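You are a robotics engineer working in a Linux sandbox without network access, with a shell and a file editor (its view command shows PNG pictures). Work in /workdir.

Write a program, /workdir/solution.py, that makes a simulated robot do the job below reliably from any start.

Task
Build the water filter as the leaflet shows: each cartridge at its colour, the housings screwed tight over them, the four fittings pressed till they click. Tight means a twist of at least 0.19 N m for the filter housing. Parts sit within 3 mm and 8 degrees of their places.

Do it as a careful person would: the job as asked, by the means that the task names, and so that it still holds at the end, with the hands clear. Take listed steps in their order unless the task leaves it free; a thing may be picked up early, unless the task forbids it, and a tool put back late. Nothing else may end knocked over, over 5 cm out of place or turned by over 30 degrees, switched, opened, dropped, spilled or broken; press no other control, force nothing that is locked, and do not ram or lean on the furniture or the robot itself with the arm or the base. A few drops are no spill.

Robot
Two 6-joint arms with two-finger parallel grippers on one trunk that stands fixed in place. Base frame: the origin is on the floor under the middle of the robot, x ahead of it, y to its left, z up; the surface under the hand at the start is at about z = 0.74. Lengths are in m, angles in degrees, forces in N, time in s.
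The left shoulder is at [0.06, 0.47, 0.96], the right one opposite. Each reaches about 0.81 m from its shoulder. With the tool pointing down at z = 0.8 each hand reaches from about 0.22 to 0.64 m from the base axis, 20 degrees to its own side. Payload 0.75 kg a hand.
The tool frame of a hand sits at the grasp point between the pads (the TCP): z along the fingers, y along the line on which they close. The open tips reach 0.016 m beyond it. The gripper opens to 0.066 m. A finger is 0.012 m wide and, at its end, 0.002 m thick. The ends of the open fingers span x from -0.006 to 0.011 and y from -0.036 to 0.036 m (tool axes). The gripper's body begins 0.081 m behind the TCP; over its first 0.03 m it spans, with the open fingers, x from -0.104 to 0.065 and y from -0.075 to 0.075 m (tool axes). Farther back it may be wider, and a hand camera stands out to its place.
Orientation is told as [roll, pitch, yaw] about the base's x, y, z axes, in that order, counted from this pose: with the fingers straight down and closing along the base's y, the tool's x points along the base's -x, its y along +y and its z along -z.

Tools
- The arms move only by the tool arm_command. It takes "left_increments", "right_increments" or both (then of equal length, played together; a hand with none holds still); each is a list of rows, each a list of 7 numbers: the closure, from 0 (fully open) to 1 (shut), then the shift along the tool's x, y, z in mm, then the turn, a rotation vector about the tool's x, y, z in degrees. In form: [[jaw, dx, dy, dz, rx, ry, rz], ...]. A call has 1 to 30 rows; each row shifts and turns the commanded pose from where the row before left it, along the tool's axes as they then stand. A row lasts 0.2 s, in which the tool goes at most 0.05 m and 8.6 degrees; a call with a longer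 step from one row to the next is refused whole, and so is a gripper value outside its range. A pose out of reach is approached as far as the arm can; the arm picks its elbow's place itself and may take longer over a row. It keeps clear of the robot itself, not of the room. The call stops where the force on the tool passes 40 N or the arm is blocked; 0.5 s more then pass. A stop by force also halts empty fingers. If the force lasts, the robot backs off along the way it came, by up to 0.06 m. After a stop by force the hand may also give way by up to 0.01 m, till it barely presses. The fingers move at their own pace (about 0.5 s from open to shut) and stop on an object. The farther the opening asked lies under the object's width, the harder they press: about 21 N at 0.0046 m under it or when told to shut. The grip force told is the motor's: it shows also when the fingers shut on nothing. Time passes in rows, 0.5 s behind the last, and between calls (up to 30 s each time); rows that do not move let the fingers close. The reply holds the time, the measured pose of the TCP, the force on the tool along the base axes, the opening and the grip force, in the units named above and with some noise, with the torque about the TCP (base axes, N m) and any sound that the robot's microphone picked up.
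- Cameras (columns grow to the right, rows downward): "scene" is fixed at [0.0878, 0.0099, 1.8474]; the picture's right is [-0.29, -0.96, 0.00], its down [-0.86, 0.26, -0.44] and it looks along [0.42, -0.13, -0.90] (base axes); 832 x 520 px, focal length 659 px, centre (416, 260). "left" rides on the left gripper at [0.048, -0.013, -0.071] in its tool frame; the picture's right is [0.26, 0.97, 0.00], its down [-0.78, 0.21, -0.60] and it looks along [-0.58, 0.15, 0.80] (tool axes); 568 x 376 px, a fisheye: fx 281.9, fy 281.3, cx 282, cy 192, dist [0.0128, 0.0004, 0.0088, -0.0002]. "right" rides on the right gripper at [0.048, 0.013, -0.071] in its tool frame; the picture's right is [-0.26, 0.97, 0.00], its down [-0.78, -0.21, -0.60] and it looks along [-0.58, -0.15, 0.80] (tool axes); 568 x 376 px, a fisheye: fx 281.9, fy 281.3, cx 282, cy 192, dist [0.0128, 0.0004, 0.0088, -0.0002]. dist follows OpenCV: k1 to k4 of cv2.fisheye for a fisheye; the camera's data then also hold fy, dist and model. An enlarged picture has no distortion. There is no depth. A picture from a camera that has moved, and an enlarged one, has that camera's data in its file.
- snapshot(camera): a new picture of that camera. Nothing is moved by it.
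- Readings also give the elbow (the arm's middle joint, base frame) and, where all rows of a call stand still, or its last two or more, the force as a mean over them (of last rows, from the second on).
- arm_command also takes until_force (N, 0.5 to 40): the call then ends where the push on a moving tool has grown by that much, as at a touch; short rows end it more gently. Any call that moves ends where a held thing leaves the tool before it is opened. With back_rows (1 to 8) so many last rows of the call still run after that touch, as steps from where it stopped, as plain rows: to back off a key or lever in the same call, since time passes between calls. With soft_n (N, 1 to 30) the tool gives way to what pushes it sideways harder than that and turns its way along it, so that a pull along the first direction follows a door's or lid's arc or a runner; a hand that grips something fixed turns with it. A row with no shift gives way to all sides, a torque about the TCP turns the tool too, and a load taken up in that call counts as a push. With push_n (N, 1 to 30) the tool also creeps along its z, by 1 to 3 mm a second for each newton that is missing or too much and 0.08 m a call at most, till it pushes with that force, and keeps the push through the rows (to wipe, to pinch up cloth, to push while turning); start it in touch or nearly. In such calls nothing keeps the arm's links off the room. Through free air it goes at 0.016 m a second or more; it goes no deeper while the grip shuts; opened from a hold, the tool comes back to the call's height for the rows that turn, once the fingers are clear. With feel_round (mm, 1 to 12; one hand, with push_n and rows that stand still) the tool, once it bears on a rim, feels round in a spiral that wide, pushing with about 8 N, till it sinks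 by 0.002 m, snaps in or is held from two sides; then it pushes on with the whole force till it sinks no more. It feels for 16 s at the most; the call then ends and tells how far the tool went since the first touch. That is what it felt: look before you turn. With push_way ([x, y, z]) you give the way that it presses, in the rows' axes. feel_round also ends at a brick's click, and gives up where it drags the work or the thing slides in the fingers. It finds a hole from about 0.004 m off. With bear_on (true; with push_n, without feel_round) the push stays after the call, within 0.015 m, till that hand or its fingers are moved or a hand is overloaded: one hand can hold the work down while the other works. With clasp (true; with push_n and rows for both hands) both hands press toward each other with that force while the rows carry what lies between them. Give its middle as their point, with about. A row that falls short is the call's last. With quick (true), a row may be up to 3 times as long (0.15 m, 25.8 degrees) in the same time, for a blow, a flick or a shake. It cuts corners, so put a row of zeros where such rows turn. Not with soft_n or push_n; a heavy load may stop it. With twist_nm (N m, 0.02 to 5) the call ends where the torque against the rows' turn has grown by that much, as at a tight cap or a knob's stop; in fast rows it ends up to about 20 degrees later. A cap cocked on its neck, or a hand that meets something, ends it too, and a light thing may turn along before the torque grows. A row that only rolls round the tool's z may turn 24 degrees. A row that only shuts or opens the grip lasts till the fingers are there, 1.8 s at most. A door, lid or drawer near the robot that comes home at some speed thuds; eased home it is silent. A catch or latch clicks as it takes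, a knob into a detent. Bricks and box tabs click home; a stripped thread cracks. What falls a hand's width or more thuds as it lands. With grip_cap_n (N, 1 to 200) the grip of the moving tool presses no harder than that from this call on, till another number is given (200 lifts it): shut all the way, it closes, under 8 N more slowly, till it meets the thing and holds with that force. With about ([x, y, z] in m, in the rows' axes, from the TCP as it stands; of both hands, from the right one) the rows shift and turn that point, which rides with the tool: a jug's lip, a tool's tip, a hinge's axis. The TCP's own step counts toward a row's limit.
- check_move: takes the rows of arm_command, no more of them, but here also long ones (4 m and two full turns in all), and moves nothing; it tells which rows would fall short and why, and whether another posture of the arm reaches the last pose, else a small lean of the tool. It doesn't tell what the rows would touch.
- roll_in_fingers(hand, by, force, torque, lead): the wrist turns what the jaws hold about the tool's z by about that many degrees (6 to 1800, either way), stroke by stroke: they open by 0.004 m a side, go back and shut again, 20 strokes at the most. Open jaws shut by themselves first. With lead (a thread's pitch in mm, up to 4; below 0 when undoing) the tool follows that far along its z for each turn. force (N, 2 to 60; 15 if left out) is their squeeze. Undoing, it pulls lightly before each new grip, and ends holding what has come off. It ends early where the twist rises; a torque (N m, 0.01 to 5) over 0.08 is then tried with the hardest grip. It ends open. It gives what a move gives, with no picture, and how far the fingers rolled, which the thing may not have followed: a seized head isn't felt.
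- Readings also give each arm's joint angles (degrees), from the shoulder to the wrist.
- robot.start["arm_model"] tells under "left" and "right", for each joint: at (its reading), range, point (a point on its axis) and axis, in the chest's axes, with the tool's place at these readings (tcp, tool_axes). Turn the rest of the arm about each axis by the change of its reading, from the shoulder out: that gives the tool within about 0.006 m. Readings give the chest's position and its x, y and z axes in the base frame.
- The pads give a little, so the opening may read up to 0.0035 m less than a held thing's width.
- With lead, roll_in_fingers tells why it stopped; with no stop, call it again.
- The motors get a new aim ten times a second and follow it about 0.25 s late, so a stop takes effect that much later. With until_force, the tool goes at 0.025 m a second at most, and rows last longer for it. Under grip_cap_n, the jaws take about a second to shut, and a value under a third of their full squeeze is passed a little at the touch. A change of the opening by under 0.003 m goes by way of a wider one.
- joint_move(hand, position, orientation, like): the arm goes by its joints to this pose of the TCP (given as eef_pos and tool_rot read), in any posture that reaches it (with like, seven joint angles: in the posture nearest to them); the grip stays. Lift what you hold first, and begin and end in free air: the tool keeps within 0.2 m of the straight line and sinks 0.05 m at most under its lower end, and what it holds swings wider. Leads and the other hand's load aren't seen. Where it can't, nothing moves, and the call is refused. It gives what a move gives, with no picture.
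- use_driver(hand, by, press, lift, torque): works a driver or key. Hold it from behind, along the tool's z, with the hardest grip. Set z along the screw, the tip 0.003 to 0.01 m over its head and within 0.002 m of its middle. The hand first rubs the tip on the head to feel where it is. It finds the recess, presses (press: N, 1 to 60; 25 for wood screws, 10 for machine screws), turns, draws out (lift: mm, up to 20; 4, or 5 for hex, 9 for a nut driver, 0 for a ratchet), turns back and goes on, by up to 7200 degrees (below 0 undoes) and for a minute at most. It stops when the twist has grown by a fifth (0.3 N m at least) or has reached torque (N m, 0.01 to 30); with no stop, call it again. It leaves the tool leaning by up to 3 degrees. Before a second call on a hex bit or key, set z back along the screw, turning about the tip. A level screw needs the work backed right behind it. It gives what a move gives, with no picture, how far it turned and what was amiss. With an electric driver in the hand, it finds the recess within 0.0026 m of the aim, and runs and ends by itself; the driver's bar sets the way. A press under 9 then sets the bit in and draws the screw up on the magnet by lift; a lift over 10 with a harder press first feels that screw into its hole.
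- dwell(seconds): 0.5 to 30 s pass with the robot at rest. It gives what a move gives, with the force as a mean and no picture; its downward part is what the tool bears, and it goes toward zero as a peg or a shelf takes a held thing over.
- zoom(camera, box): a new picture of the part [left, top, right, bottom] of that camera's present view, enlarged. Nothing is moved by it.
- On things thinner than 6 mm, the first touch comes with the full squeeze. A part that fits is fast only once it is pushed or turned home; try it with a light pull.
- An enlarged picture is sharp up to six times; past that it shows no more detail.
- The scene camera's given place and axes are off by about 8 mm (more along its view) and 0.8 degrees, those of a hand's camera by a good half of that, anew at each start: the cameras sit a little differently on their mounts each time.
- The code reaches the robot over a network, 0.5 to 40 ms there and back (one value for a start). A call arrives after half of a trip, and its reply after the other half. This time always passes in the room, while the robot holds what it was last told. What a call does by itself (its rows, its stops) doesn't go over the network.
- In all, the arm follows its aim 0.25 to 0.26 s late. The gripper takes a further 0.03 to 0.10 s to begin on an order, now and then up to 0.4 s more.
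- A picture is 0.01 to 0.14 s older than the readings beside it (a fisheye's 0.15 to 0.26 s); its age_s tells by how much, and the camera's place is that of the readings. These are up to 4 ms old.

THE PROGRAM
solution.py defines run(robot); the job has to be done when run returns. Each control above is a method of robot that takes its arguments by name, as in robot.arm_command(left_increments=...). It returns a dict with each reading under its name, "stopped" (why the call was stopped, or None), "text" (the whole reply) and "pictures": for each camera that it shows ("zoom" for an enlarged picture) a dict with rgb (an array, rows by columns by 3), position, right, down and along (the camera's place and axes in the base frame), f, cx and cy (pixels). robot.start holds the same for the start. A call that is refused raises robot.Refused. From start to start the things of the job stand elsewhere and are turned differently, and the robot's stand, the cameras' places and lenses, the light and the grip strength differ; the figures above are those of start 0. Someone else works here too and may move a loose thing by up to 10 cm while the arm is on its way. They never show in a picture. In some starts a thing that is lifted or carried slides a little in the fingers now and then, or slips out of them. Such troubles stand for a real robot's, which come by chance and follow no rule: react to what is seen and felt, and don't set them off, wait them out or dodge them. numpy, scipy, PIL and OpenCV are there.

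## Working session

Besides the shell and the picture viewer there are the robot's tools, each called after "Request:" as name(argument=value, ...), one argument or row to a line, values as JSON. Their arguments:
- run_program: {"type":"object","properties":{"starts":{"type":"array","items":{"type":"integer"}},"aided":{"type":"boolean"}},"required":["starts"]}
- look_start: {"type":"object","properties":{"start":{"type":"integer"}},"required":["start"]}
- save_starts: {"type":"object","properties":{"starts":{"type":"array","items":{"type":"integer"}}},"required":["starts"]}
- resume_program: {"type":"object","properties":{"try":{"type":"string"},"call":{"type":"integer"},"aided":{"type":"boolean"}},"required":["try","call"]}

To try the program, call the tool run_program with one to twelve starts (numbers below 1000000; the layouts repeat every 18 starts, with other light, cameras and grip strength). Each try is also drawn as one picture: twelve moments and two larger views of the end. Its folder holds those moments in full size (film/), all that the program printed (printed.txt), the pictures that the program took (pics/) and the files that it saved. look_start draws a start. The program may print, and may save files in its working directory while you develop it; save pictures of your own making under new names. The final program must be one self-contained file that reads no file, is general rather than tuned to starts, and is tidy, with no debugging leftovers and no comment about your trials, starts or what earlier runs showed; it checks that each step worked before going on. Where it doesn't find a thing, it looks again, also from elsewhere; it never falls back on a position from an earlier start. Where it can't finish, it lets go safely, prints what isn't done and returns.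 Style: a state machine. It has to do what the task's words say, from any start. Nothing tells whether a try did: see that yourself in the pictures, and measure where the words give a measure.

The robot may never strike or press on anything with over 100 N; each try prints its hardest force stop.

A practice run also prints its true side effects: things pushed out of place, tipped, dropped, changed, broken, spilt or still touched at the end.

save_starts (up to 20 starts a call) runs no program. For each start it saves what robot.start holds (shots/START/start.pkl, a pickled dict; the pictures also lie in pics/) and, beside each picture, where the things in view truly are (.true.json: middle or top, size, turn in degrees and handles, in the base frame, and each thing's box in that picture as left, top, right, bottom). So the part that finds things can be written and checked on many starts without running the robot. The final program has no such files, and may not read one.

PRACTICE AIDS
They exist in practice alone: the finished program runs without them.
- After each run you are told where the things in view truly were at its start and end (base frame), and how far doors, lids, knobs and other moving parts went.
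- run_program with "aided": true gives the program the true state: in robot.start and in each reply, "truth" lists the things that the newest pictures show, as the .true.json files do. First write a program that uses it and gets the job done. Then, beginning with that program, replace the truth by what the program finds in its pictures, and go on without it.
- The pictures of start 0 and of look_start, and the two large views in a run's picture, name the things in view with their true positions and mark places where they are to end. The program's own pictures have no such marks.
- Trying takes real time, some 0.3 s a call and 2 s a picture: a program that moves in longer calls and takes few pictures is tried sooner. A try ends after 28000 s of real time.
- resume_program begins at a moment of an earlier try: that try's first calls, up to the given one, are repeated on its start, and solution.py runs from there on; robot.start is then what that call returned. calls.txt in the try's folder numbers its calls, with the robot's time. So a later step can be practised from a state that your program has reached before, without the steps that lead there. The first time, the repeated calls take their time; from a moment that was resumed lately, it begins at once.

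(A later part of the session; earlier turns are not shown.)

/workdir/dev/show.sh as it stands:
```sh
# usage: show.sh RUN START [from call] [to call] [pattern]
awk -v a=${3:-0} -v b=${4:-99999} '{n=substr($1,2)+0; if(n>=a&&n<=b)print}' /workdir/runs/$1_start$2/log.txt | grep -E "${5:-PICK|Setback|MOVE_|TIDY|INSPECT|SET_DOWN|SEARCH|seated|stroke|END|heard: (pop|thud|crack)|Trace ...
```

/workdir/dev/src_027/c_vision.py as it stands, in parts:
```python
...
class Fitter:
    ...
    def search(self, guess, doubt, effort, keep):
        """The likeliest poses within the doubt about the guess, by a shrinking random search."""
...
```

```bash
cd /workdir; grep -h -B3 -A1 "held thing left" runs/02[3567]_start*/log.txt | grep -v "^--" | cut -c1-170 | head -90; grep -l "held thing left" runs/02[3567]_start*/log.txt
```

```text
[519 t858]    line z 0.869 err [ 0.4 -0.6  0. ] [0.  0.1 0. ] F [0.0, 0.0, -3.8]
[520 t860]    line z 0.851 err [-0.5 -1.  -0.3] [-0.2  0.3 -0.1] F [1.3, 0.4, 2.6]
[521 t861]    grip 0 gap 0.0551 26.1 F [0.7, 0.6, 9.4]
[522 t863]   !! stopped in row 6 (right hand): the held thing left the tool; the commanded pose is now the measured one
[522 t863]    line z 0.8952 err [-0.7  0.1  1.4] [ 0.1 -0.3  0.1] F [0.1, 0.4, -0.4]
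[739 t1159]    line z 0.8175 err [-0.5 -1.8 -1.7] [-0.2  0.1 -0. ] F [2.8, 4.1, -3.9]
[740 t1159]     see#242 spout True sup 0.81 n 207 st 2.1 [-0.   1.5 -1.3] [ 0.3 -5.4 -0.1]
[740 t1159] PUT 
[741 t1165]   !! stopped in row 23 (right hand): the held thing left the tool; the commanded pose is now the measured one
[741 t1165] Setback: the arm was stopped on its way.
[332 t512]     see#111 housing True sup 0.78 n 519 st 1.6 [-0.1  0.5 -0.2] [-0.  -0.1 -0. ]
[333 t514]    line z 0.8508 err [ 0.4 -0.  -1.3] [ 0.1  0.1 -0.2] F [1.5, 0.0, 2.6]
[334 t515]    grip 0 gap 0.0554 22.9 F [-0.5, -0.4, 6.5]
[335 t518]   !! stopped in row 6 (right hand): the held thing left the tool; the commanded pose is now the measured one
[335 t518]    line z 0.8942 err [ 0.4  0.7 -1.8] [-0.3 -0.2  0.3] F [0.3, -0.4, -0.1]
[618 t908] Setback: the spout slipped out of the fingers.
[618 t908] CHOOSE 
[619 t908] LOOK_ROUND 
[620 t909]   !! stopped in row 1 (right hand): the held thing left the tool; the commanded pose is now the measured one
[620 t909] Setback: the arm was stopped on its way.
[255 t440]     see#108 housing True sup 0.80 n 449 st 1.7 [-0.7 -0.1 -0.6] [ 0.   0.1 -0. ]
[256 t442]    line z 0.85 err [-0.1 -0.1  0.4] [-0.1  0.  -0.1] F [1.7, -0.1, 2.0]
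[257 t443]    grip 0 gap 0.0551 32.4 F [0.5, 0.8, 3.0]
[258 t446]   !! stopped in row 6 (right hand): the held thing left the tool; the commanded pose is now the measured one
[258 t446]    line z 0.8948 err [-0.3  0.7  1. ] [0.1 0.1 0.2] F [-4.4, -2.9, -0.6]
[416 t704]    line z 0.8509 err [-1.1 -0.4 -2.6] [ 0.   0.1 -0.1] F [3.5, 0.6, -3.2]
[417 t706]    line z 0.8509 err [ 0.  -0.1  0.4] [ 0.1 -0.2 -0.1] F [-0.6, 0.1, -3.8]
[418 t706]    grip 0 gap 0.0552 33.0 F [-1.3, -0.7, 0.7]
[419 t708]   !! stopped in row 5 (right hand): the held thing left the tool; the commanded pose is now the measured one
[419 t708]    line z 0.8977 err [ 1.5 -0.2  0.7] [-0.1  0.2 -0.3] F [-1.8, -0.2, -1.1]
[150 t248]     see#71 fine cartridge True sup 0.55 n 376 st 4.0 [  3.6   5.1 -16.7] [ 0.2 -1.4 -2.2]
[150 t248]     took fine cartridge [  2.4   5.5 -16.3  -0.1  -0.7  -0.7]
[150 t248] PUT 
[151 t250]   !! stopped in row 1 (left hand): the held thing left the tool; the commanded pose is now the measured one
[151 t250] Setback: the arm was stopped on its way.
[691 t1176]    line z 0.809 err [ 0.3 -0.5  0.6] [-0.1  0.  -0.1] F [0.2, -1.3, -3.7]
[692 t1176]     see#222 spout True sup 0.91 n 282 st 0.8 [-0.2  0.6 -0.4] [-0.9 -1.5  0.4]
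[692 t1176] PUT 
[693 t1180]   !! heard: thud, thud stopped in row 15 (right hand): the held thing left the tool; the commanded pose is now the measured one
[693 t1180] Setback: the arm was stopped on its way.
[499 t696]    line z 0.7727 err [-0.6  0.2 -1.8] [-0.1 -0.1  0.1] F [2.6, 0.5, 1.4]
[500 t698]    line z 0.7727 err [ 0.9  0.2 -0.1] [-0.1 -0.2 -0.2] F [2.2, 0.0, -3.4]
[501 t698]    grip 0 gap 0.0237 25.3 F [5.8, 0.1, 0.1]
[502 t701]   !! stopped in row 6 (right hand): the held thing left the tool; the commanded pose is now the measured one
[502 t701]    line z 0.8184 err [ 0.9 -0.5 -0.5] [-0.1  0.  -0.1] F [-0.3, -0.4, 1.0]
runs/023_start50/log.txt
runs/023_start51/log.txt
runs/023_start57/log.txt
runs/026_start98/log.txt
runs/027_start104/log.txt
runs/027_start107/log.txt
runs/027_start112/log.txt
```

```bash
cd /workdir; W=130 sh dev/show.sh 027 107 693 1200 'PICK|Setback|grip|survey|END|spout' | cut -c1-200 | head -90
```

```text
[693 t1180] Setback: the arm was stopped on its way.
[693 t1180] Setback: the spout slipped out of the fingers.
[704 t1188] see#224 spout True sup 0.74 n 175 st 1.8 [ 6.4 -6.3 -0.3] [-1.4 -1.3 0.6]
[704 t1188] survey boa(479,-72,747;0) bas(521,-68,782;0) lea(824,-73,872;1) car(547,-154,837;0) car(545,-68,837;0) car(543,18,837;
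[706 t1188] PICK spout left w25 53>51 board c4.7
[710 t1207] see#226 spout False sup 0.47 n 211 st 3.6 [-0.2 -1.8 6.2] [ 5.8 -2. -0.1]
[710 t1207] see#227 spout False sup 0.38 n 146 st 4.9 [ -6.7 -24.4 4.3] [13.3 14.7 6.5]
[710 t1207] Setback: the spout is not where it was.
[720 t1217] survey boa(479,-72,748;0) bas(521,-68,782;0) lea(824,-73,872;1) car(547,-154,837;0) car(545,-68,837;0) car(543,18,837;
[749 t1315] see#228 spout True sup 0.50 n 171 st 0.7 [-2.4 4.3 -0.8] [-2.8 -0.8 2.7]
[751 t1321] see#229 spout False sup 0.32 n 283 st 0.7 [0.2 0.4 0.1] [-0.9 -0.3 0.2]
[751 t1321] see#230 spout False sup 0.44 n 256 st 2.2 [ -6.9 -11.5 0.3] [-1. 1.5 -1.3]
[751 t1321] Setback: the spout is not where it was.
[761 t1327] see#232 spout True sup 0.76 n 145 st 1.9 [ 3.6 -4.2 -0.8] [1. 1.8 0.6]
[761 t1327] survey boa(479,-72,748;0) bas(521,-68,782;0) lea(824,-73,872;1) car(547,-154,837;0) car(545,-68,837;0) car(543,18,837;
[763 t1327] PICK spout left w25 49>51 board c4.7
[767 t1347] see#234 spout False sup 0.48 n 181 st 2.3 [ 0.1 -1.7 -2.4] [ 1. -1.7 0.1]
[767 t1347] see#235 spout True sup 0.51 n 110 st 4.2 [ -1.7 -17.6 -1.6] [ 23.5 -15.7 4.3]
[767 t1347] took spout [ -1.7 -17.4 -1.6 23.5 -15.7 4.3]
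[770 t1351] see#236 spout True sup 0.52 n 234 st 3.5 [ 0.4 -1.3 -1.6] [ 6.4 -10.1 -0.5]
[770 t1351] see#237 spout True sup 0.66 n 135 st 3.6 [ -6.8 -3.7 -16.6] [ 9.8 -4.3 -0.9]
[770 t1351] took spout [ -6.7 -3.7 -16.3 9.8 -4.4 -0.9]
[774 t1356] grip 0 gap 0.0 21.9 F [0.3, 2.0, 4.6]
[775 t1358] grip 0.0389 gap 0.0387 0.1 F [0.6, -0.8, -0.1]
[776 t1360] Setback: the fingers missed the spout.
[778 t1360] PICK spout left w9 42>16 table c14.0
[780 t1370] see#239 spout False sup 0.13 n 260 st 1.6 [ 0.4 0. -0.6] [ 0.5 -6.2 -0.1]
[780 t1370] see#240 spout False sup 0.25 n 241 st 1.5 [-6.5 -3.1 4.1] [ 0.2 5.5 -0.6]
[780 t1370] Setback: the spout is not where it was.
[789 t1377] see#242 spout True sup 0.74 n 157 st 2.1 [11.7 -9.6 -0.5] [-0.3 -0.3 0.6]
[789 t1377] survey boa(479,-72,748;0) bas(521,-68,782;0) lea(824,-73,872;1) car(547,-154,837;0) car(545,-68,837;0) car(543,18,837;
[791 t1377] PICK spout left w25 52>51 board c8.8
[795 t1402] see#244 spout False sup 0.49 n 175 st 2.0 [ 3.5 -2.4 -2.5] [-1.5 -7.7 0.1]
[795 t1402] see#245 spout True sup 0.56 n 156 st 4.1 [ -7.5 -22.6 6. ] [2.2 0.3 1.2]
[795 t1402] took spout [ -6.6 -22.5 3. 2.6 1.4 1.2]
[798 t1406] see#246 spout False sup 0.50 n 231 st 1.2 [ 0.2 0.1 -0.6] [-3.3 2.8 0.2]
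[798 t1406] see#247 spout True sup 0.52 n 133 st 3.8 [ -0.3 -18. -7.9] [10. -7.4 7.2]
[798 t1406] took spout [ -0.8 -17.9 -7.5 9.8 -7.7 7.2]
[803 t1412] grip 0 gap 0.0 22.8 F [4.2, -5.7, -2.9]
[804 t1414] grip 0.0389 gap 0.039 0.0 F [-1.8, 3.3, 0.8]
[805 t1415] Setback: the fingers missed the spout.
[807 t1415] PICK spout right w9 20>12 filter base c3.2
[813 t1437] see#248 spout False sup 0.24 n 218 st 1.5 [-0.5 -0.8 -1.5] [-2.2 -1.7 -0.1]
[813 t1437] see#249 spout False sup 0.23 n 176 st 0.5 [ 0.3 -1.4 -0.3] [-2.2 2.8 1.4]
[813 t1437] Setback: the spout is not where it was.
[829 t1463] survey boa(479,-72,747;0) bas(526,-72,781;0) lea(824,-72,872;1) car(551,-158,836;0) car(549,-72,836;0) car(548,14,837;
[862 t1570] see#254 spout False sup 0.48 n 186 st 0.4 [-5.2 2.5 0.4] [ 2. 0.3 -1.9]
[864 t1576] see#255 spout True sup 0.53 n 116 st 1.9 [-7.7 1.1 -1.9] [ -0.7 -11. 2.9]
[866 t1581] see#256 spout False sup 0.33 n 298 st 1.7 [ 1.3 -0.8 1.1] [ 1.4 -0.3 -1.2]
[866 t1581] see#257 spout False sup 0.38 n 296 st 0.8 [ 1. -3.5 -0.1] [ 0.7 -0.5 -3.3]
[866 t1581] Setback: the spout is not where it was.
[875 t1587] survey boa(479,-72,747;0) bas(525,-73,781;0) lea(824,-72,872;1) car(551,-158,836;0) car(549,-72,837;0) car(548,14,837;
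[880 t1603] see#259 spout True sup 0.50 n 132 st 0.6 [-2.7 -2.4 0. ] [-1.3 0.3 -6.6]
[882 t1609] see#260 spout False sup 0.17 n 385 st 1.2 [ 0.8 0.7 -0.8] [ 0. -2.7 0. ]
[882 t1609] see#261 spout False sup 0.37 n 345 st 3.9 [12.9 8.2 1. ] [ 1.8 -6.8 16.1]
[882 t1609] Setback: the spout is not where it was.
[890 t1615] see#263 spout True sup 0.72 n 142 st 2.1 [ 7.8 1.5 -0.9] [1.2 1.1 0.4]
[890 t1615] survey boa(479,-72,748;0) bas(525,-73,781;0) lea(824,-72,872;1) car(551,-158,836;0) car(549,-72,837;0) car(548,14,837;
[892 t1615] PICK spout left w9 32>34 board c5.2
[896 t1636] see#265 spout True sup 0.55 n 142 st 1.3 [-0.3 0.6 -0.4] [-1.5 -4.3 -0.2]
[896 t1636] see#266 spout True sup 0.54 n 108 st 1.9 [ 4.6 -8.6 2.7] [-0.1 -1.3 5.6]
[896 t1636] took spout [-0.2 0.4 -0.7 -1.4 -4.2 -0.1]
[898 t1638] see#267 spout True sup 0.63 n 119 st 1.2 [-0.1 -0.6 0.5] [-1. 0.2 0. ]
[898 t1638] see#268 spout True sup 0.60 n 98 st 3.6 [ 5.4 -14.7 1.6] [21.5 7.3 -4.1]
[898 t1638] took spout [ 0. -0.3 0.1 -0.9 0.4 0. ]
[903 t1644] grip 0 gap 0.0 22.9 F [-3.3, 3.8, 1.5]
[904 t1646] grip 0.023 gap 0.0229 0.0 F [-1.9, 1.9, 0.2]
[905 t1648] Setback: the fingers missed the spout.
[907 t1648] PICK spout left w25 54>51 board c6.3
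[909 t1659] see#269 spout False sup 0.40 n 208 st 2.8 [-0.1 -1.5 3.2] [ 2. -5.6 0. ]
[909 t1659] see#270 spout True sup 0.60 n 136 st 3.7 [ -4.1 -15.2 0.5] [18.8 4.1 10.2]
[909 t1659] took spout [ -3.4 -14.6 -1.2 19.4 5.1 10.3]
[912 t1663] see#271 spout False sup 0.47 n 216 st 2.5 [ 0.8 -0.9 2.5] [-5.7 -3.8 -0. ]
[912 t1663] see#272 spout True sup 0.61 n 159 st 3.5 [ -6.1 -15.5 -2.9] [17.6 3.3 6.1]
[912 t1663] took spout [ -6.6 -14.5 -5.5 16.7 2.8 6. ]
[915 t1668] grip 0 gap 0.0001 22.6 F [1.2, -0.9, 1.2]
[916 t1669] grip 0.0389 gap 0.039 0.1 F [2.7, -4.5, 1.5]
[917 t1671] Setback: the fingers missed the spout.
[921 t1684] see#274 spout False sup 0.19 n 271 st 1.5 [ 0.5 0.2 -0. ] [2.3 4.7 0.2]
[921 t1684] see#275 spout False sup 0.43 n 217 st 4.8 [25.3 1.7 -1.9] [-21.4 3.7 -4.8]
[921 t1684] Setback: the spout is not where it was.
[930 t1692] see#276 spout True sup 0.52 n 282 st 3.1 [-10.2 1.7 1.5] [-14.3 11.4 -1.7]
[930 t1692] survey boa(479,-72,747;0) bas(526,-73,781;0) lea(824,-72,872;1) car(551,-158,836;0) car(549,-72,836;0) car(548,14,836;
[932 t1692] PICK spout left w9 28>45 table c13.1
[935 t1717] see#278 spout False sup 0.30 n 254 st 2.8 [ 1.9 -0.8 -1.7] [ 4.6 -2.3 0.8]
[935 t1717] see#279 spout False sup 0.41 n 247 st 3.7 [7.4 9.2 2.1] [ 9.4 -9.7 12.9]
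[935 t1717] Setback: the spout is not where it was.
[937 t1724] Not done: spout.
[937 t1724] END t1724 real 3513 cpu 263 xxxxxxxxx. setbacks 14
```

```bash
cd /workdir; cat src/g_world.py
```

```text
# ------------------------------------------------------------------------------------- world

STANDING, UPSIDE_DOWN = np.eye(3), rot_x(np.pi)
LYING, LYING_OVER, ON_NOZZLE = rot_x(np.pi / 2), rot_x(-np.pi / 2), rot_y(40 * DEG)
UNSEEN = Shape().box((200, -800, 740), (950, 500, 880))       # where things may stand
TRUNK = Shape().box((-200, -620, 500), (195, 620, 838))


@dataclass(eq=False)
class Kind:
    name: str
    shape: Shape
    middle: tuple               # a point near its centre, in millimetres
    rests: tuple                # the ways in which it can rest on a level surface, and their odds
    round: bool = True
    colour: tuple = None        # the usual colour as View.colours gives it, and the tolerance
    probes: tuple = ()          # heights on its axis where it shows this colour
    bore: float = 0.0           # a radius that passes its bore, in millimetres
    roughness: float = 0.15     # how far its edges may lie from the model's, in millimetres
    support: float = 0.5        # how much of its outline a picture must bear out


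def cartridge_kind(name, colour, tolerance):
    return Kind(name, cartridge_shape(), (0, 0, 45.6), ((STANDING, 0), (LYING, -0.08)),
                colour=(colour, tolerance), probes=(15, 35, 55, 75), bore=13.5)


FINGERS = Kind("fingers", finger_bodies(0), (0, 0, 0), ())
BASE = Kind("filter base", base_shape(), (0, 0, 0), ((STANDING, 0),), False)
BOARD = Kind("board", board_shape(), (0, 0, 0), ((STANDING, 0),), False, roughness=0.5, support=0.45)
LEAFLET = Kind("leaflet", leaflet_shape(), (0, 70, 132), ((STANDING, 0),), False, roughness=3.0, support=0.35)
SEDIMENT = cartridge_kind("sediment cartridge", (-0.3, 0.07, -0.2), (0.5, 0.09, 0.16))
CARBON = cartridge_kind("carbon cartridge", (-1.55, 0, 0), (0.85, 0.18, 0.25))
FINE = cartridge_kind("fine cartridge", (-1.0, -0.4, 0.5), (0.8, 0.25, 0.25))
HOUSING = Kind("housing", housing_shape(), (0, 0, 55.5), ((STANDING, 0), (LYING, -0.03), (UPSIDE_DOWN, -0.2)),
               colour=((-0.75, -0.17, 0.07), (0.5, 0.15, 0.17)), probes=(45, 60, 75, 90), support=0.45)
STOPPER = Kind("vent stopper", stopper_shape(), (0, 0, 19), ((STANDING, 0), (LYING, -0.08), (UPSIDE_DOWN, -0.15)),
               colour=((-1.0, 0.85, -0.1), (0.9, 0.35, 0.4)), probes=(18, 22, 26), roughness=0.3, support=0.55)
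KNOB = Kind("tap knob", knob_shape(), (0, 0, 9.5), ((STANDING, 0), (LYING, -0.2)),
            colour=((-1.4, 0, 0), (0.85, 0.18, 0.25)), probes=(5, 10, 15), roughness=0.3, support=0.6)
ELBOW = Kind("inlet elbow", elbow_shape(), (4, 0, 24), ((LYING, 0), (LYING_OVER, 0), (ON_NOZZLE, -0.1), (UPSIDE_DOWN, -0.25)),
             False, colour=((-0.8, 0.01, 0), (0.7, 0.13, 0.2)), probes=(16, 24, 32), roughness=0.3, support=0.6)
SPOUT = Kind("spout", spout_shape(), (15, 0, 55), ((rot_x(1.67), 0), (rot_x(-1.67), 0)), False,
             roughness=0.5, support=0.5)


class Thing(Body):
    """A thing in the room.  Its parent is the arm that holds it or the base that it sits in."""

    def __init__(self, belief, kind, parent=None):
        super().__init__(belief, np.eye(4), spread(0), parent, np.array(kind.middle) * MM)
        self.kind, self.shape, self.known = kind, kind.shape, False
        self.radius = norm(self.shape.points - self.pivot).max()

    @property
    def points(self):
        return apply(self.pose, self.shape.points)

    def distance(self, points):
        return self.shape.distance(apply(inverse(self.pose), points))


@dataclass
class Lead:
    """A place where a picture may show a thing."""
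    view: View
    rest: np.ndarray        # the pose in which the thing would rest there
    doubt: np.ndarray
    match: Match
    odds: float

    @property
    def merit(self):
        return self.match.merit + self.odds


class World:
    """What is known of the room, and how pictures add to it."""

    AREA = np.array([(0.2, -0.75), (0.95, 0.45)])

    def __init__(self, robot):
        self.robot, self.belief = robot, Belief()
        self.arms = [Arm(robot, self.belief, side) for side in ("right", "left")]
        self.lens = robot.start["pictures"]["scene"]
        self.camera = Camera(self.belief, camera_pose(self.lens), spread(8 * MM, 12 * MM, 0.8 * DEG))
        kinds = BOARD, BASE, LEAFLET, FINE, CARBON, SEDIMENT, HOUSING, HOUSING, HOUSING, STOPPER, KNOB, ELBOW, SPOUT
        self.things = [Thing(self.belief, kind) for kind in kinds]
        self.board, self.base, self.leaflet, *self.parts = self.things
        self.fingers = {arm: Thing(self.belief, FINGERS, arm) for arm in self.arms}
        self.clothes = Shape()
        self.mirages = []       # kinds and places that the scene camera showed and a hand camera did not

    def known(self, *left_out):
        return [thing for thing in self.things if thing.known and thing not in left_out]

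    def seated(self):
        return [part for part in self.parts if part.parent is self.base]

    def level(self, points):
        """The height of the table, the board, its blocks or the base under each point."""
        height = np.full(points.shape[:-1], TABLE)
        for thing, top in ((self.board, TABLE + BOARD_THICKNESS), (self.base, TABLE + BOARD_THICKNESS + BASE_HEIGHT)):
            local = apply(inverse(thing.pose), points)
            for corners in thing.shape.points[:8 * len(thing.shape.hulls) * thing.known].reshape(-1, 8, 3):
                low, high = corners.min(0), corners.max(0)
                height[np.all((local[..., :2] > low[:2]) & (local[..., :2] < high[:2]), -1)] = top + high[2]
        return height

    def sockets(self, kind):
        """The things in whose holes or on whose posts such a part may stand, and where its foot then is."""
        holes = [(self.board, (x, y, z - 12)) for x, y, z in HOLDERS] + [(self.base, (*hole, -12)) for hole in (INLET, VENT, OUTLET)]
        posts = [(self.base, (*boss, 9.7)) for boss in BOSSES]
        sockets = holes if kind in (STOPPER, ELBOW, SPOUT) else posts if kind in (SEDIMENT, CARBON, FINE, HOUSING) else []
        feet = [apply(support.pose, np.array(place) * MM) for support, place in sockets]
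        return [support for support, _ in sockets], np.reshape(feet, (-1, 3))

    def riders(self):
        """The board and what rests on it."""
        loose = [thing for thing in self.known(self.board, self.leaflet) if thing.parent is None]
        return [self.board] + [thing for thing in loose if self.level(thing.middle[None])[0] > TABLE]

    @contextmanager
    def supposing(self, move):
        """Within this, the board and what rests on it are taken to be shifted by so much."""
        places = [(thing, thing.local) for thing in self.riders()]
        for thing, place in places:
            thing.local = shift(move) @ place
        try:
            yield
        finally:
            for thing, place in places:
                thing.local = place

    def ground(self, thing):
        """Takes in that a loose part stands in a socket, or rests on what is under it."""
        supports, feet = self.sockets(thing.kind)
        misses = norm((feet - thing.pose[:3, 3]) * (1, 1, 0.4))
        if thing.pose[2, 2] > 0.9 and np.any(misses < 6 * MM):
            support = supports[misses.argmin()]
            for axis, doubt in enumerate(np.array([1, 1, 1.5 if support is self.board else 4]) * MM):
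                foot, socket = thing.pose[:3, 3], self.sockets(thing.kind)[1][misses.argmin()]
                self.belief.observe((thing.jacobian(foot) - support.jacobian(foot))[axis], (socket - foot)[axis], doubt)
            return
        points = thing.points
        levels = self.level(points[:, None] + circle(UP, 4)[0] * 4 * MM)
        surely, perhaps = points[:, 2] - levels.min(1), points[:, 2] - levels.max(1)
        gaps = surely if surely.min() < 0 else perhaps
        if surely.min() < 0 or 0 < perhaps.min() < 8 * MM:
            self.belief.observe(thing.jacobian(points[gaps.argmin()])[2], -gaps.min(), 0.7 * MM)

    # -- pictures of the scene camera

    def scene_pixels(self, points):
        local = apply(inverse(self.camera.pose), points)
        return local[:, :2] / local[:, 2:] * self.lens["f"] + (self.lens["cx"], self.lens["cy"])

    def scene_zoom(self, corner, size):
        return self.robot.zoom(camera="scene", box=[*corner.tolist(), *(corner + size).tolist()])["pictures"]["zoom"]

    def close_up(self, points):
        """An enlarged picture from the scene camera that takes in these points."""
        whole, pixels = np.array(self.lens["rgb"].shape[1::-1]), self.scene_pixels(points)
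        size = whole * np.clip(np.max((np.ptp(pixels, axis=0) + 12) / whole), 1 / 6, 1)
        corner = np.clip((pixels.min(0) + pixels.max(0) - size) / 2, 0, whole - size)
        return View(self.scene_zoom(corner, size), self.camera)

    def overview(self):
        """The scene camera's whole view, pieced together at twice its size."""
        half = np.array(self.lens["rgb"].shape[1::-1]) / 2
        tiles = [[self.scene_zoom(half * (column, row), half) for column in (0, 1)] for row in (0, 1)]
        rgb = np.vstack([np.hstack([tile["rgb"] for tile in row]) for row in tiles])
        return View({**tiles[0][0], "rgb": rgb}, self.camera)

    # -- measuring

    def members(self, thing):
        """The shapes by which to fit a thing; while it is lost, what sits on it counts as well."""
        riders = [other for other in self.things if other.parent is thing and not thing.known]
        return [(thing.shape, np.eye(4))] + [(other.shape, other.local) for other in riders]

    def fitter(self, view, thing):
        view.pose = view.camera.pose
        hiders = [(other.shape, other.pose, -2.5 * MM if other is self.board else 1 * MM) for other in self.known(thing)
                  if (other.parent is not thing or thing.known) and (other is not self.board or thing in self.parts)]
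        for arm in self.arms:
            if arm.camera is view.camera:
                hiders.append((finger_bodies(arm.gap), arm.pose, 1 * MM))
            elif view.camera is self.camera:
                hiders.append((arm.shape(), np.eye(4), 0))
        return Fitter(view, self.members(thing), thing.pivot, hiders, thing.kind.roughness * MM)

    def expectation(self, view, thing):
        """How the thing's pose before the camera depends on the errors, and the covariance of that pose."""
        jacobian = thing.jacobian(thing.middle) - view.camera.jacobian(thing.middle)
        return jacobian, jacobian @ self.belief.covariance @ jacobian.T + spread(0.15 * MM, tilt=0.05 * DEG) ** 2

    def match(self, view, thing, fitter, effort, start=None):
        """Fits the thing near where it is believed to be.  None: the picture doesn't bear that out."""
        doubt = np.linalg.cholesky(self.expectation(view, thing)[1])
        match = fitter.fit(thing.pose, doubt, effort) if start is None else fitter.refine(start, thing.pose, doubt, (3, 2))
        return match if match.support > thing.kind.support and match.strain < 6.5 else None

    def take_in(self, view, thing, match):
        self.belief.update(*self.expectation(view, thing), twist_between(thing.pose, match.pose, thing.middle), match.information)
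        if thing in self.parts and thing.parent is None:
            self.ground(thing)

    def track(self, view, thing, doubts, fitter=None, effort=1, gain=0.08):
        """Measures the thing, allowing for greater movement while that adds so much to the support.

        Returns whether it was found; None if too little of it is in view.
        """
        fitter, kept = fitter or self.fitter(view, thing), self.belief.covariance.copy()
        if len(fitter.outline(thing.pose)[0]) < 20:
            return None
        best = None
        for number, doubt in enumerate(doubts):
            thing.loosen(doubt)
            match = self.match(view, thing, fitter, effort + number)
            self.belief.covariance = kept.copy()
            if best and (match is None or match.support < best[0].support + gain):
                break
            best = match and (match, doubt)
            if match and match.support > thing.kind.support + 0.3:
                break
        if best:
            thing.loosen(best[1])
            self.take_in(view, thing, best[0])
        return bool(best)

    def is_there(self, view, thing):
        """Whether the picture bears out the thing's place.  None: too little of it is in view."""
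        fitter = self.fitter(view, thing)
        whole = len(Fitter(view, fitter.members, thing.pivot).outline(thing.pose, border=None)[0])
        match = fitter.refine(thing.pose, thing.pose, spread(2 * MM, tilt=0.002 / thing.radius), (5, 3, 2))
        return None if match.count < max(0.6 * whole, 12) else bool(match.support > 0.8 * thing.kind.support)

    def refresh(self):
        """Forgets the places of things that the scene camera no longer shows there."""
        loose = [thing for thing in self.known(self.board, self.leaflet) if thing.parent is None]
        view = self.close_up(np.vstack([thing.points for thing in loose]))
        for thing in loose:
            if self.is_there(view, thing) is False and self.is_there(self.close_up(thing.points), thing) is False:
                thing.known = False

    def take_white(self, view):
        """Notes how this camera shows the white top of the base."""
        top = apply(self.base.pose, np.array([(x, -16, 0) for x in range(-120, 121, 10)]) * MM)
        pixels = view.project(top)
        x, y = pixels[view.contains(pixels)].astype(int).T
        if len(x) > 5:
            view.camera.white = np.percentile(view.rgb[y, x], 75, axis=0)

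    # -- finding

    def has_colour(self, view, kind, points):
        """Whether the picture has the kind's colour at each point, or round it where a bore may be in the way."""
        mean, tolerance = kind.colour
        ring = np.vstack([np.zeros(3), circle(view.pose[:3, 2], 6)[0] * kind.bore * MM])
        fits = np.all(np.abs(view.colours(view.project(points[:, None] + ring)) - mean) < tolerance, -1)
        return fits[:, 0] | (fits.sum(1) > 3)

    def places(self, view, thing, rest, step, near):
        """Where the thing's middle might be if it rests in this way."""
        kind = thing.kind
        low, high = self.AREA if near is None else (near[:2] - 0.13, near[:2] + 0.13)
        x, y = np.meshgrid(*(np.arange(a, b, step) for a, b in zip(low, high + (0.12 * (kind is LEAFLET), 0))))
        places = np.column_stack([x.ravel(), y.ravel(), 0 * x.ravel()])
        ground = {BASE: TABLE + BOARD_THICKNESS + BASE_HEIGHT - 26.5 * MM, BOARD: TABLE, LEAFLET: TABLE}
        foot = 0.45 * np.ptp(thing.shape.points[:, 1]) * np.vstack([np.eye(2, 3), -np.eye(2, 3)])
        level = ground[kind] if kind in ground else np.sort(self.level(places[:, None] + foot), 1)[:, 1:3].mean(1)
        places[:, 2] = level - ((thing.shape.points - thing.pivot) @ rest[2]).min()
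        places = places[view.contains(view.project(places)) & ((places - view.eye) @ view.pose[:3, 2] > 0.05)]
        if kind.colour:
            places = places[self.has_colour(view, kind, places)]
        if thing in self.parts and len(places):
            places = places[view.is_busy(places, min(thing.radius, 0.035)) & (self.clothes.distance(places) > -0.02)]
            for other in self.known(thing, self.board):
                if other.kind is not HOUSING:
                    back = inverse(other.pose)
                    places = places[~other.shape.hides(apply(back, view.eye), apply(back, places), -2 * MM)]
        return places

    def sweep(self, view, thing, rest, places, step):
        """Rough poses at which the thing's outline lies on edges of the picture, best first."""
        fitter, found = Fitter(view, self.members(thing), thing.pivot), []
        if thing.kind.round and abs(rest[2, 2]) > 0.99:
            mains, turns = [0.0], [0.0]
        else:
            mains = [-np.pi / 2] if thing.kind in (BOARD, LEAFLET) else np.arange(6) * np.pi / 3
            count = int(np.ceil(np.pi / 3 * thing.radius / (1.5 * step)))
            turns = (np.arange(count) - (count - 1) / 2) * np.pi / 3 / count
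        size = np.median(norm(places - view.eye)) * (0.2 if thing in self.parts and np.ptp(thing.shape.points @ rest[2]) < 0.06 else 0.11)
        cells = np.floor((places - places.min(0))[:, :2] / size) @ (1, 1000)
        for cell in np.unique(cells):
            group = places[cells == cell]
            centre = group[norm(group - group.mean(0)).argmin()]
            for main in mains:
                found += fitter.slide(frame(rot_z(main) @ rest, centre) @ shift(-thing.pivot), group, turns, step)
        return sorted(found, key=lambda entry: -entry[0])

    def rest_doubt(self, thing, pose, across, yaw):
        """The doubt about a thing that rests on something, given that about its place and turn."""
        if thing not in self.parts:
            return spread(across, *{BASE: (2 * MM, 0.7 * DEG), BOARD: (0.5 * MM, 0.1 * DEG), LEAFLET: (6 * MM, DEG)}[thing.kind], yaw)
        uneven = np.ptp(self.level(apply(pose, thing.pivot + 1.15 * (thing.shape.points - thing.pivot)))) > 0
        if abs(pose[2, 2]) < 0.99 or not thing.kind.round:
            return spread(across, (5 if uneven else 1.5) * MM, (10 if uneven else 6) * DEG, yaw)
        return spread(across, (5 if uneven else 1) * MM, (8 if uneven and thing.kind is KNOB else 0.7) * DEG, DEG)

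    def try_out(self, view, thing, rough, step, count, odds):
        """Fits the thing at the best few of the rough poses."""
        fitter, tried, leads, least = self.fitter(view, thing), [], [], 0.0
        for score, pose in rough[:120]:
            fresh = all(np.any(np.array(gap_between(pose, other)) > (2 * step, 0.5)) for other in tried)
            if len(tried) < count and score > least and fresh and self.has_room(thing, pose):
                tried, least = tried + [pose], max(least, 0.55 * score)
                doubt = self.rest_doubt(thing, pose, step, step / thing.radius)
                doubt += spread(0) if thing in self.parts else spread(0, 10 * MM, 0.7 * DEG, 0)
                match = fitter.fit(pose, doubt, 0.15, 1)
                hidden = 1 - match.count / max(len(Fitter(view, fitter.members, thing.pivot).outline(match.pose, border=None)[0]), 1)
                if match.count >= 12 and self.looks_like(view, thing.kind, match.pose):
                    leads.append(Lead(view, pose, doubt, match, odds - hidden ** 2 * (thing in self.parts)))
        return leads

    def look_closer(self, thing, lead, pictures):
        points = apply(lead.match.pose, thing.shape.points)
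        shown = [view for view in pictures if view.contains(view.project(points), 20).all()]
        pictures += [] if shown else [self.close_up(points)]
        view = shown[0] if shown else pictures[-1]
        match = self.fitter(view, thing).refine(lead.match.pose, lead.rest, lead.doubt, (8, 5, 3, 2))
        return Lead(view, lead.rest, lead.doubt, match, lead.odds)

    def propped(self, thing, lead):
        """Leads for a small part that leans on something, near another lead."""
        step, rough = 2 * MM, []
        grid = np.array([(x, y, 0) for x in range(-5, 6) for y in range(-5, 6)]) * step
        for tilt in np.arange(25, 130, 22) * DEG:
            for spin in [0.0] if thing.kind.round else np.arange(12) * np.pi / 6:
                rest = rot_x(tilt) @ rot_z(spin)
                middle = apply(lead.match.pose, thing.pivot)
                height = self.level(middle[None])[0] - ((thing.shape.points - thing.pivot) @ rest[2]).min()
                rough += self.sweep(lead.view, thing, rest, lead.view.on_level(lead.view.project(middle), height) + grid, step)[:3]
        return self.try_out(lead.view, thing, sorted(rough, key=lambda entry: -entry[0]), step, 5, -0.05)

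    def find(self, view, thing, near=None):
        """Looks for the thing all over the picture, or near a place."""
        thing.known, kind, leads = False, thing.kind, []
        step = 0.004 + 0.03 * thing.radius
        for number, (rest, odds) in enumerate(kind.rests):
            if (kind, number) not in view.sweeps:
                places = self.places(view, thing, rest, step, near)
                view.sweeps[kind, number] = self.sweep(view, thing, rest, places, step) if len(places) else []
            leads += self.try_out(view, thing, view.sweeps[kind, number], step, 3 if odds else 5, odds)
        places = self.sockets(kind)[1] + UP * thing.pivot[2]
        places = places[view.contains(view.project(places))]
        if len(places):
            places = (places[:, None] + circle(UP, 12)[0] * thing.pivot[0]).reshape(-1, 3)
            seated = self.try_out(view, thing, self.sweep(view, thing, STANDING, places, step), step, 2, 0.0)
            leads += [lead for lead in seated if lead.match.pose[2, 2] > np.cos(9 * DEG)]
        for lead in leads if view.camera is self.camera else []:
            middle = apply(lead.match.pose, thing.pivot)
            lead.odds -= 0.1 * sum(other is kind and norm(place - middle) < 0.012 for other, place in self.mirages)
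        leads.sort(key=lambda lead: -lead.merit)
        leads = [lead for lead in leads[:4] if lead.merit > max(0.6 * kind.support, 0.75 * leads[0].merit)]
        if view.camera is self.camera and thing in self.parts:
            pictures = []
            leads = sorted((self.look_closer(thing, lead, pictures) for lead in leads), key=lambda lead: -lead.merit)
        if leads and thing.radius < 0.03 and leads[0].merit < 0.76:
            leads += self.propped(thing, leads[0])
        best = max(leads, key=lambda lead: lead.merit, default=None)
        if best and best.merit > kind.support - 0.05:
            thing.put(best.rest, self.rest_doubt(thing, best.rest, 0.05, 0.2))
            match = self.match(best.view, thing, self.fitter(best.view, thing), 1, best.match.pose)
            if match and match.count >= 20:
                thing.known = True
                self.take_in(best.view, thing, match)
        return thing.known

    def covered(self, kind, pose):
        """The cartridges on the base that such a part at this pose would stand over."""
        return [part for part in self.seated() if kind is HOUSING and part.kind.bore and norm(part.pose[:3, 3] - pose[:3, 3]) < 0.01]

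    def has_room(self, thing, pose):
        core = apply(pose, thing.pivot + 0.6 * (thing.shape.points[::5] - thing.pivot))
        others = self.known(thing, self.board, self.leaflet, *self.covered(thing.kind, pose))
        return thing not in self.parts or all(other.distance(core).min() > -6 * MM * (other is self.base) for other in others)

    def looks_like(self, view, kind, pose):
        if not kind.colour or self.covered(kind, pose):
            return True
        return self.has_colour(view, kind, apply(pose, np.outer(kind.probes, UP) * MM)).mean() > 0.5

    def find_clothes(self, view):
        """Takes large patches of strong colour, and table beside the board that is out of view, for heaps of cloth."""
        cell = 0.005
        x, y = np.meshgrid(np.arange(0.1, 1.0, cell), np.arange(-0.95, 0.65, cell))
        ground = np.dstack([x, y, 0 * x + TABLE + 0.03])
        pixels, local = view.project(ground), np.abs(apply(inverse(self.board.pose), ground))
        beside = (np.abs(local[..., 0] - 0.44) < 0.115) & (local[..., 1] < 0.23) & self.board.known
        strong = np.where(view.contains(pixels), norm(view.colours(pixels)[..., 1:]) > 0.55, beside)
        strong = cv2.morphologyEx(np.uint8(strong), cv2.MORPH_CLOSE, np.ones((3, 3)))
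        strong = cv2.morphologyEx(strong, cv2.MORPH_OPEN, cv2.getStructuringElement(cv2.MORPH_ELLIPSE, (13, 13)))
        count, labels = cv2.connectedComponents(cv2.erode(strong, np.ones((5, 5))))
        self.clothes = Shape()
        for label in range(1, count):
            patch = ground[labels == label][:, :2]
            rim = patch[(patch @ circle(UP, 10)[0][:, :2].T).argmax(0)]
            crown = rim + (patch.mean(0) - rim) * np.minimum(0.05 / norm(patch.mean(0) - rim), 0.5)[:, None]
            corners = [(*xy, z) for ring, z in ((rim, TABLE), (rim, TABLE + 0.03), (crown, TABLE + 0.085)) for xy in ring]
            self.clothes.hull(np.array(corners) / MM)

    def survey(self):
        """Looks with the scene camera for everything whose place isn't known."""
        view = self.overview()
        for thing in self.things:
            if not thing.known and self.find(view, thing) and thing is self.base:
                self.take_white(view)
                self.find_clothes(view)
```

```bash
cd /workdir; cat > /tmp/t61.py <<'E'
import glob,re,collections
res=collections.defaultdict(list)
for f in sorted(glob.glob('/workdir/runs/02[3567]_start*/log.txt')):
    L=open(f).read().split('\n'); i=0
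    while i<len(L):
        m=re.search(r'PICK (.*?) (left|right) w',L[i])
        if m:
            name=m.group(1); j=i+1; sups=[]; out=None
            while j<len(L) and not re.search(r'\] (PUT|CHOOSE|PICK) ',L[j]):
                s=re.search(r'\[(\d+) .*see#\d+ '+name+r' (True|False) sup ([\d.]+) n (\d+) st ([\d.]+)',L[j])
                if s and out is None: sups.append((int(s.group(1)),s.group(2)=='True',float(s.group(3)),int(s.group(4)),float(s.group(5))))
                g=re.search(r'grip 0 gap ([\d.]+)',L[j])
                if g: out=float(g.group(1))>0.003
                j+=1
            best={}
            for c,ok,s,n,st in sups:
                if ok: best[c]=max(best.get(c,0),s)
            res[name].append((out,list(best.values()),f.split('/')[-2]))
        i+=1
for name,r in res.items():
    ok=sorted((max(b),min(b),f) for o,b,f in r if o and b)
    bad=[(b,f) for o,b,f in r if o is False]
    print(name,len(ok),'lowest max',[(a,b) for a,b,f in ok[:8]],'lowest min',sorted(b for a,b,f in ok)[:8]); print('    missed',bad)
E
python3 /tmp/t61.py
```

```text
sediment cartridge 55 lowest max [(0.63, 0.63), (0.66, 0.63), (0.66, 0.63), (0.66, 0.64), (0.66, 0.66), (0.67, 0.62), (0.67, 0.64), (0.67, 0.67)] lowest min [0.58, 0.61, 0.62, 0.62, 0.63, 0.63, 0.63, 0.64]
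    missed []
fine cartridge 67 lowest max [(0.75, 0.71), (0.77, 0.74), (0.79, 0.75), (0.8, 0.77), (0.81, 0.76), (0.81, 0.8), (0.81, 0.8), (0.81, 0.8)] lowest min [0.71, 0.74, 0.75, 0.76, 0.77, 0.77, 0.78, 0.8]
    missed []
carbon cartridge 50 lowest max [(0.74, 0.73), (0.76, 0.73), (0.77, 0.76), (0.78, 0.76), (0.79, 0.78), (0.79, 0.78), (0.8, 0.75), (0.8, 0.78)] lowest min [0.73, 0.73, 0.75, 0.76, 0.76, 0.76, 0.76, 0.76]
    missed []
housing 167 lowest max [(0.63, 0.6), (0.66, 0.65), (0.67, 0.65), (0.68, 0.67), (0.69, 0.66), (0.69, 0.66), (0.69, 0.68), (0.7, 0.67)] lowest min [0.6, 0.61, 0.65, 0.65, 0.66, 0.66, 0.67, 0.67]
    missed []
vent stopper 60 lowest max [(0.8, 0.78), (0.8, 0.8), (0.82, 0.79), (0.83, 0.8), (0.83, 0.82), (0.84, 0.8), (0.84, 0.81), (0.84, 0.82)] lowest min [0.78, 0.79, 0.8, 0.8, 0.8, 0.81, 0.81, 0.82]
    missed []
tap knob 60 lowest max [(0.87, 0.86), (0.88, 0.88), (0.89, 0.87), (0.9, 0.9), (0.91, 0.9), (0.91, 0.9), (0.91, 0.91), (0.91, 0.91)] lowest min [0.86, 0.86, 0.87, 0.88, 0.9, 0.9, 0.9, 0.9]
    missed []
inlet elbow 139 lowest max [(0.86, 0.8), (0.89, 0.85), (0.9, 0.86), (0.9, 0.88), (0.91, 0.9), (0.91, 0.9), (0.91, 0.91), (0.91, 0.91)] lowest min [0.8, 0.85, 0.86, 0.88, 0.89, 0.89, 0.9, 0.9]
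    missed []
spout 118 lowest max [(0.77, 0.72), (0.81, 0.81), (0.83, 0.78), (0.84, 0.81), (0.84, 0.82), (0.84, 0.83), (0.84, 0.84), (0.85, 0.81)] lowest min [0.72, 0.78, 0.81, 0.81, 0.81, 0.81, 0.81, 0.81]
    missed [([0.51, 0.66], '027_start107'), ([0.56, 0.52], '027_start107'), ([0.55, 0.63], '027_start107'), ([0.6, 0.61], '027_start107')]
```

```bash
cd /workdir; cat > /tmp/t62.py <<'E'
import glob,re,collections
res=collections.defaultdict(list)
for f in sorted(glob.glob('/workdir/runs/02[3567]_start*/log.txt')):
    L=open(f).read().split('\n'); state=None; gripped=False; calls=collections.OrderedDict()
    for l in L:
        m=re.search(r'\] ([A-Z_]{3,}) ',l)
        if m and m.group(1) not in('END','FORK'): state=m.group(1); gripped=False
        if 'grip 0 gap' in l: gripped=True
        s=re.search(r'\[(\d+) .*see#\d+ (spout|inlet elbow|tap knob|vent stopper) (True|False) sup ([\d.]+) n (\d+) st ([\d.]+)',l)
        if s and s.group(3)=='True':
            key=(s.group(2),state+('+' if gripped else ''),int(s.group(1))); calls[key]=max(calls.get(key,0),float(s.group(4)))
    for (n,st,c),v in calls.items():
        if not('107' in f and c>693): res[n,st].append((v,f.split('/')[-2][-9:],c))
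for k in sorted(res):
    r=sorted(res[k]); print(k,len(r),r[:5],'median',r[len(r)//2][0])
E
python3 /tmp/t62.py
```

```text
('inlet elbow', 'CHOOSE') 95 [(0.86, '_start117', 626), (0.86, '_start117', 664), (0.89, '6_start90', 571), (0.89, '6_start97', 700), (0.89, '_start110', 600)] median 0.94
('inlet elbow', 'INSPECT') 19 [(0.86, '_start117', 703), (0.88, '6_start90', 621), (0.89, '6_start95', 580), (0.89, '6_start97', 724), (0.9, '_start110', 658)] median 0.93
('inlet elbow', 'LOOK_ROUND') 46 [(0.7, '3_start56', 23), (0.83, '3_start71', 20), (0.85, '6_start90', 21), (0.86, '5_start92', 20), (0.86, '_start132', 21)] median 0.91
('inlet elbow', 'PICK') 279 [(0.8, '6_start90', 464), (0.85, '_start132', 68), (0.86, '5_start85', 717), (0.86, '6_start90', 467), (0.88, '_start121', 495)] median 0.94
('inlet elbow', 'PICK+') 139 [(0.88, '3_start48', 490), (0.9, '3_start46', 478), (0.91, '3_start47', 484), (0.91, '3_start48', 470), (0.91, '3_start71', 633)] median 0.96
('inlet elbow', 'PUT') 274 [(0.87, '3_start71', 614), (0.88, '3_start71', 610), (0.88, '3_start71', 612), (0.89, '3_start51', 564), (0.89, '3_start59', 575)] median 0.95
('inlet elbow', 'RELEASE') 91 [(0.9, '3_start56', 584), (0.9, '_start103', 653), (0.9, '_start121', 509), (0.9, '_start153', 584), (0.91, '3_start63', 577)] median 0.95
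('inlet elbow', 'SEARCH') 2 [(0.91, '3_start60', 40), (0.92, '5_start96', 36)] median 0.92
('inlet elbow', 'SEAT') 47 [(0.83, '5_start85', 713), (0.83, '5_start96', 634), (0.84, '3_start59', 625), (0.85, '_start103', 762), (0.86, '_start132', 666)] median 0.95
('inlet elbow', 'SET_DOWN') 8 [(0.9, '_start103', 725), (0.92, '_start103', 698), (0.92, '_start103', 723), (0.93, '5_start85', 677), (0.93, '_start103', 721)] median 0.93
('spout', 'CHOOSE') 15 [(0.84, '6_start95', 35), (0.86, '3_start59', 35), (0.86, '_start109', 553), (0.86, '_start109', 557), (0.87, '_start109', 565)] median 0.88
('spout', 'INSPECT') 19 [(0.79, '_start101', 558), (0.8, '_start111', 801), (0.8, '_start117', 703), (0.8, '_start153', 715), (0.81, '6_start97', 724)] median 0.85
('spout', 'LOOK_ROUND') 49 [(0.69, '6_start97', 24), (0.71, '3_start46', 23), (0.72, '5_start93', 23), (0.76, '3_start48', 23), (0.76, '3_start63', 22)] median 0.84
('spout', 'PICK') 261 [(0.72, '3_start59', 754), (0.77, '3_start59', 757), (0.78, '_start103', 826), (0.8, '3_start46', 497), (0.81, '3_start48', 528)] median 0.89
('spout', 'PICK+') 116 [(0.81, '3_start50', 740), (0.83, '3_start48', 551), (0.84, '_start105', 654), (0.85, '3_start51', 638), (0.87, '3_start63', 633)] median 0.93
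('spout', 'PUT') 298 [(0.81, '3_start48', 554), (0.83, '3_start48', 536), (0.83, '5_start88', 475), (0.84, '5_start87', 678), (0.84, '5_start91', 61)] median 0.91
('spout', 'RELEASE') 69 [(0.76, '5_start92', 610), (0.78, '_start112', 538), (0.79, '3_start56', 626), (0.8, '3_start71', 690), (0.8, '5_start91', 66)] median 0.87
('spout', 'SEARCH') 2 [(0.74, '_start111', 84), (0.83, '3_start57', 43)] median 0.83
('spout', 'SEAT') 45 [(0.85, '5_start85', 876), (0.85, '5_start93', 749), (0.85, '_start111', 798), (0.87, '3_start57', 786), (0.88, '5_start85', 815)] median 0.91
('spout', 'SET_DOWN') 2 [(0.91, '3_start59', 765), (0.95, '3_start59', 763)] median 0.95
('tap knob', 'CHOOSE') 1 [(0.9, '_start103', 772)] median 0.9
('tap knob', 'LOOK_ROUND') 48 [(0.79, '5_start94', 17), (0.83, '_start100', 20), (0.84, '_start114', 19), (0.84, '_start116', 20), (0.85, '5_start89', 20)] median 0.91
('tap knob', 'PICK') 127 [(0.73, '_start100', 382), (0.86, '_start100', 391), (0.86, '_start127', 453), (0.87, '_start109', 436), (0.87, '_start127', 455)] median 0.93
('tap knob', 'PICK+') 60 [(0.9, '_start112', 409), (0.91, '_start127', 460), (0.92, '5_start93', 635), (0.92, '_start109', 440), (0.92, '_start129', 619)] median 0.96
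('tap knob', 'PUT') 132 [(0.87, '_start115', 543), (0.89, '_start117', 525), (0.9, '5_start87', 519), (0.9, '5_start87', 523), (0.91, '3_start47', 428)] median 0.95
('tap knob', 'RELEASE') 12 [(0.92, '3_start59', 516), (0.93, '_start103', 610), (0.94, '_start121', 465), (0.94, '_start135', 602), (0.95, '5_start99', 569)] median 0.96
('tap knob', 'SEAT') 48 [(0.84, '_start132', 640), (0.86, '3_start51', 512), (0.87, '5_start87', 533), (0.9, '3_start48', 457), (0.9, '_start101', 455)] median 0.93
('vent stopper', 'LOOK_ROUND') 49 [(0.8, '5_start85', 18), (0.8, '_start103', 18), (0.81, '3_start52', 18), (0.81, '3_start59', 19), (0.81, '3_start71', 17)] median 0.86
('vent stopper', 'PICK') 120 [(0.78, '_start112', 376), (0.79, '_start121', 427), (0.8, '3_start71', 525), (0.8, '3_start71', 527), (0.8, '5_start88', 342)] median 0.85
('vent stopper', 'PICK+') 60 [(0.78, '5_start87', 491), (0.78, '5_start88', 346), (0.81, '3_start47', 397), (0.81, '_start105', 519), (0.82, '_start121', 433)] median 0.86
('vent stopper', 'PUT') 160 [(0.77, '_start129', 593), (0.78, '5_start93', 611), (0.78, '5_start93', 613), (0.78, '6_start97', 582), (0.8, '6_start97', 558)] median 0.85
('vent stopper', 'RELEASE') 12 [(0.81, '5_start87', 476), (0.82, '_start105', 506), (0.86, '3_start51', 457), (0.87, '5_start92', 53), (0.88, '3_start56', 71)] median 0.9
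('vent stopper', 'SEAT') 48 [(0.81, '_start127', 447), (0.83, '5_start85', 467), (0.84, '_start107', 565), (0.85, '3_start52', 365), (0.85, '3_start57', 660)] median 0.87
```

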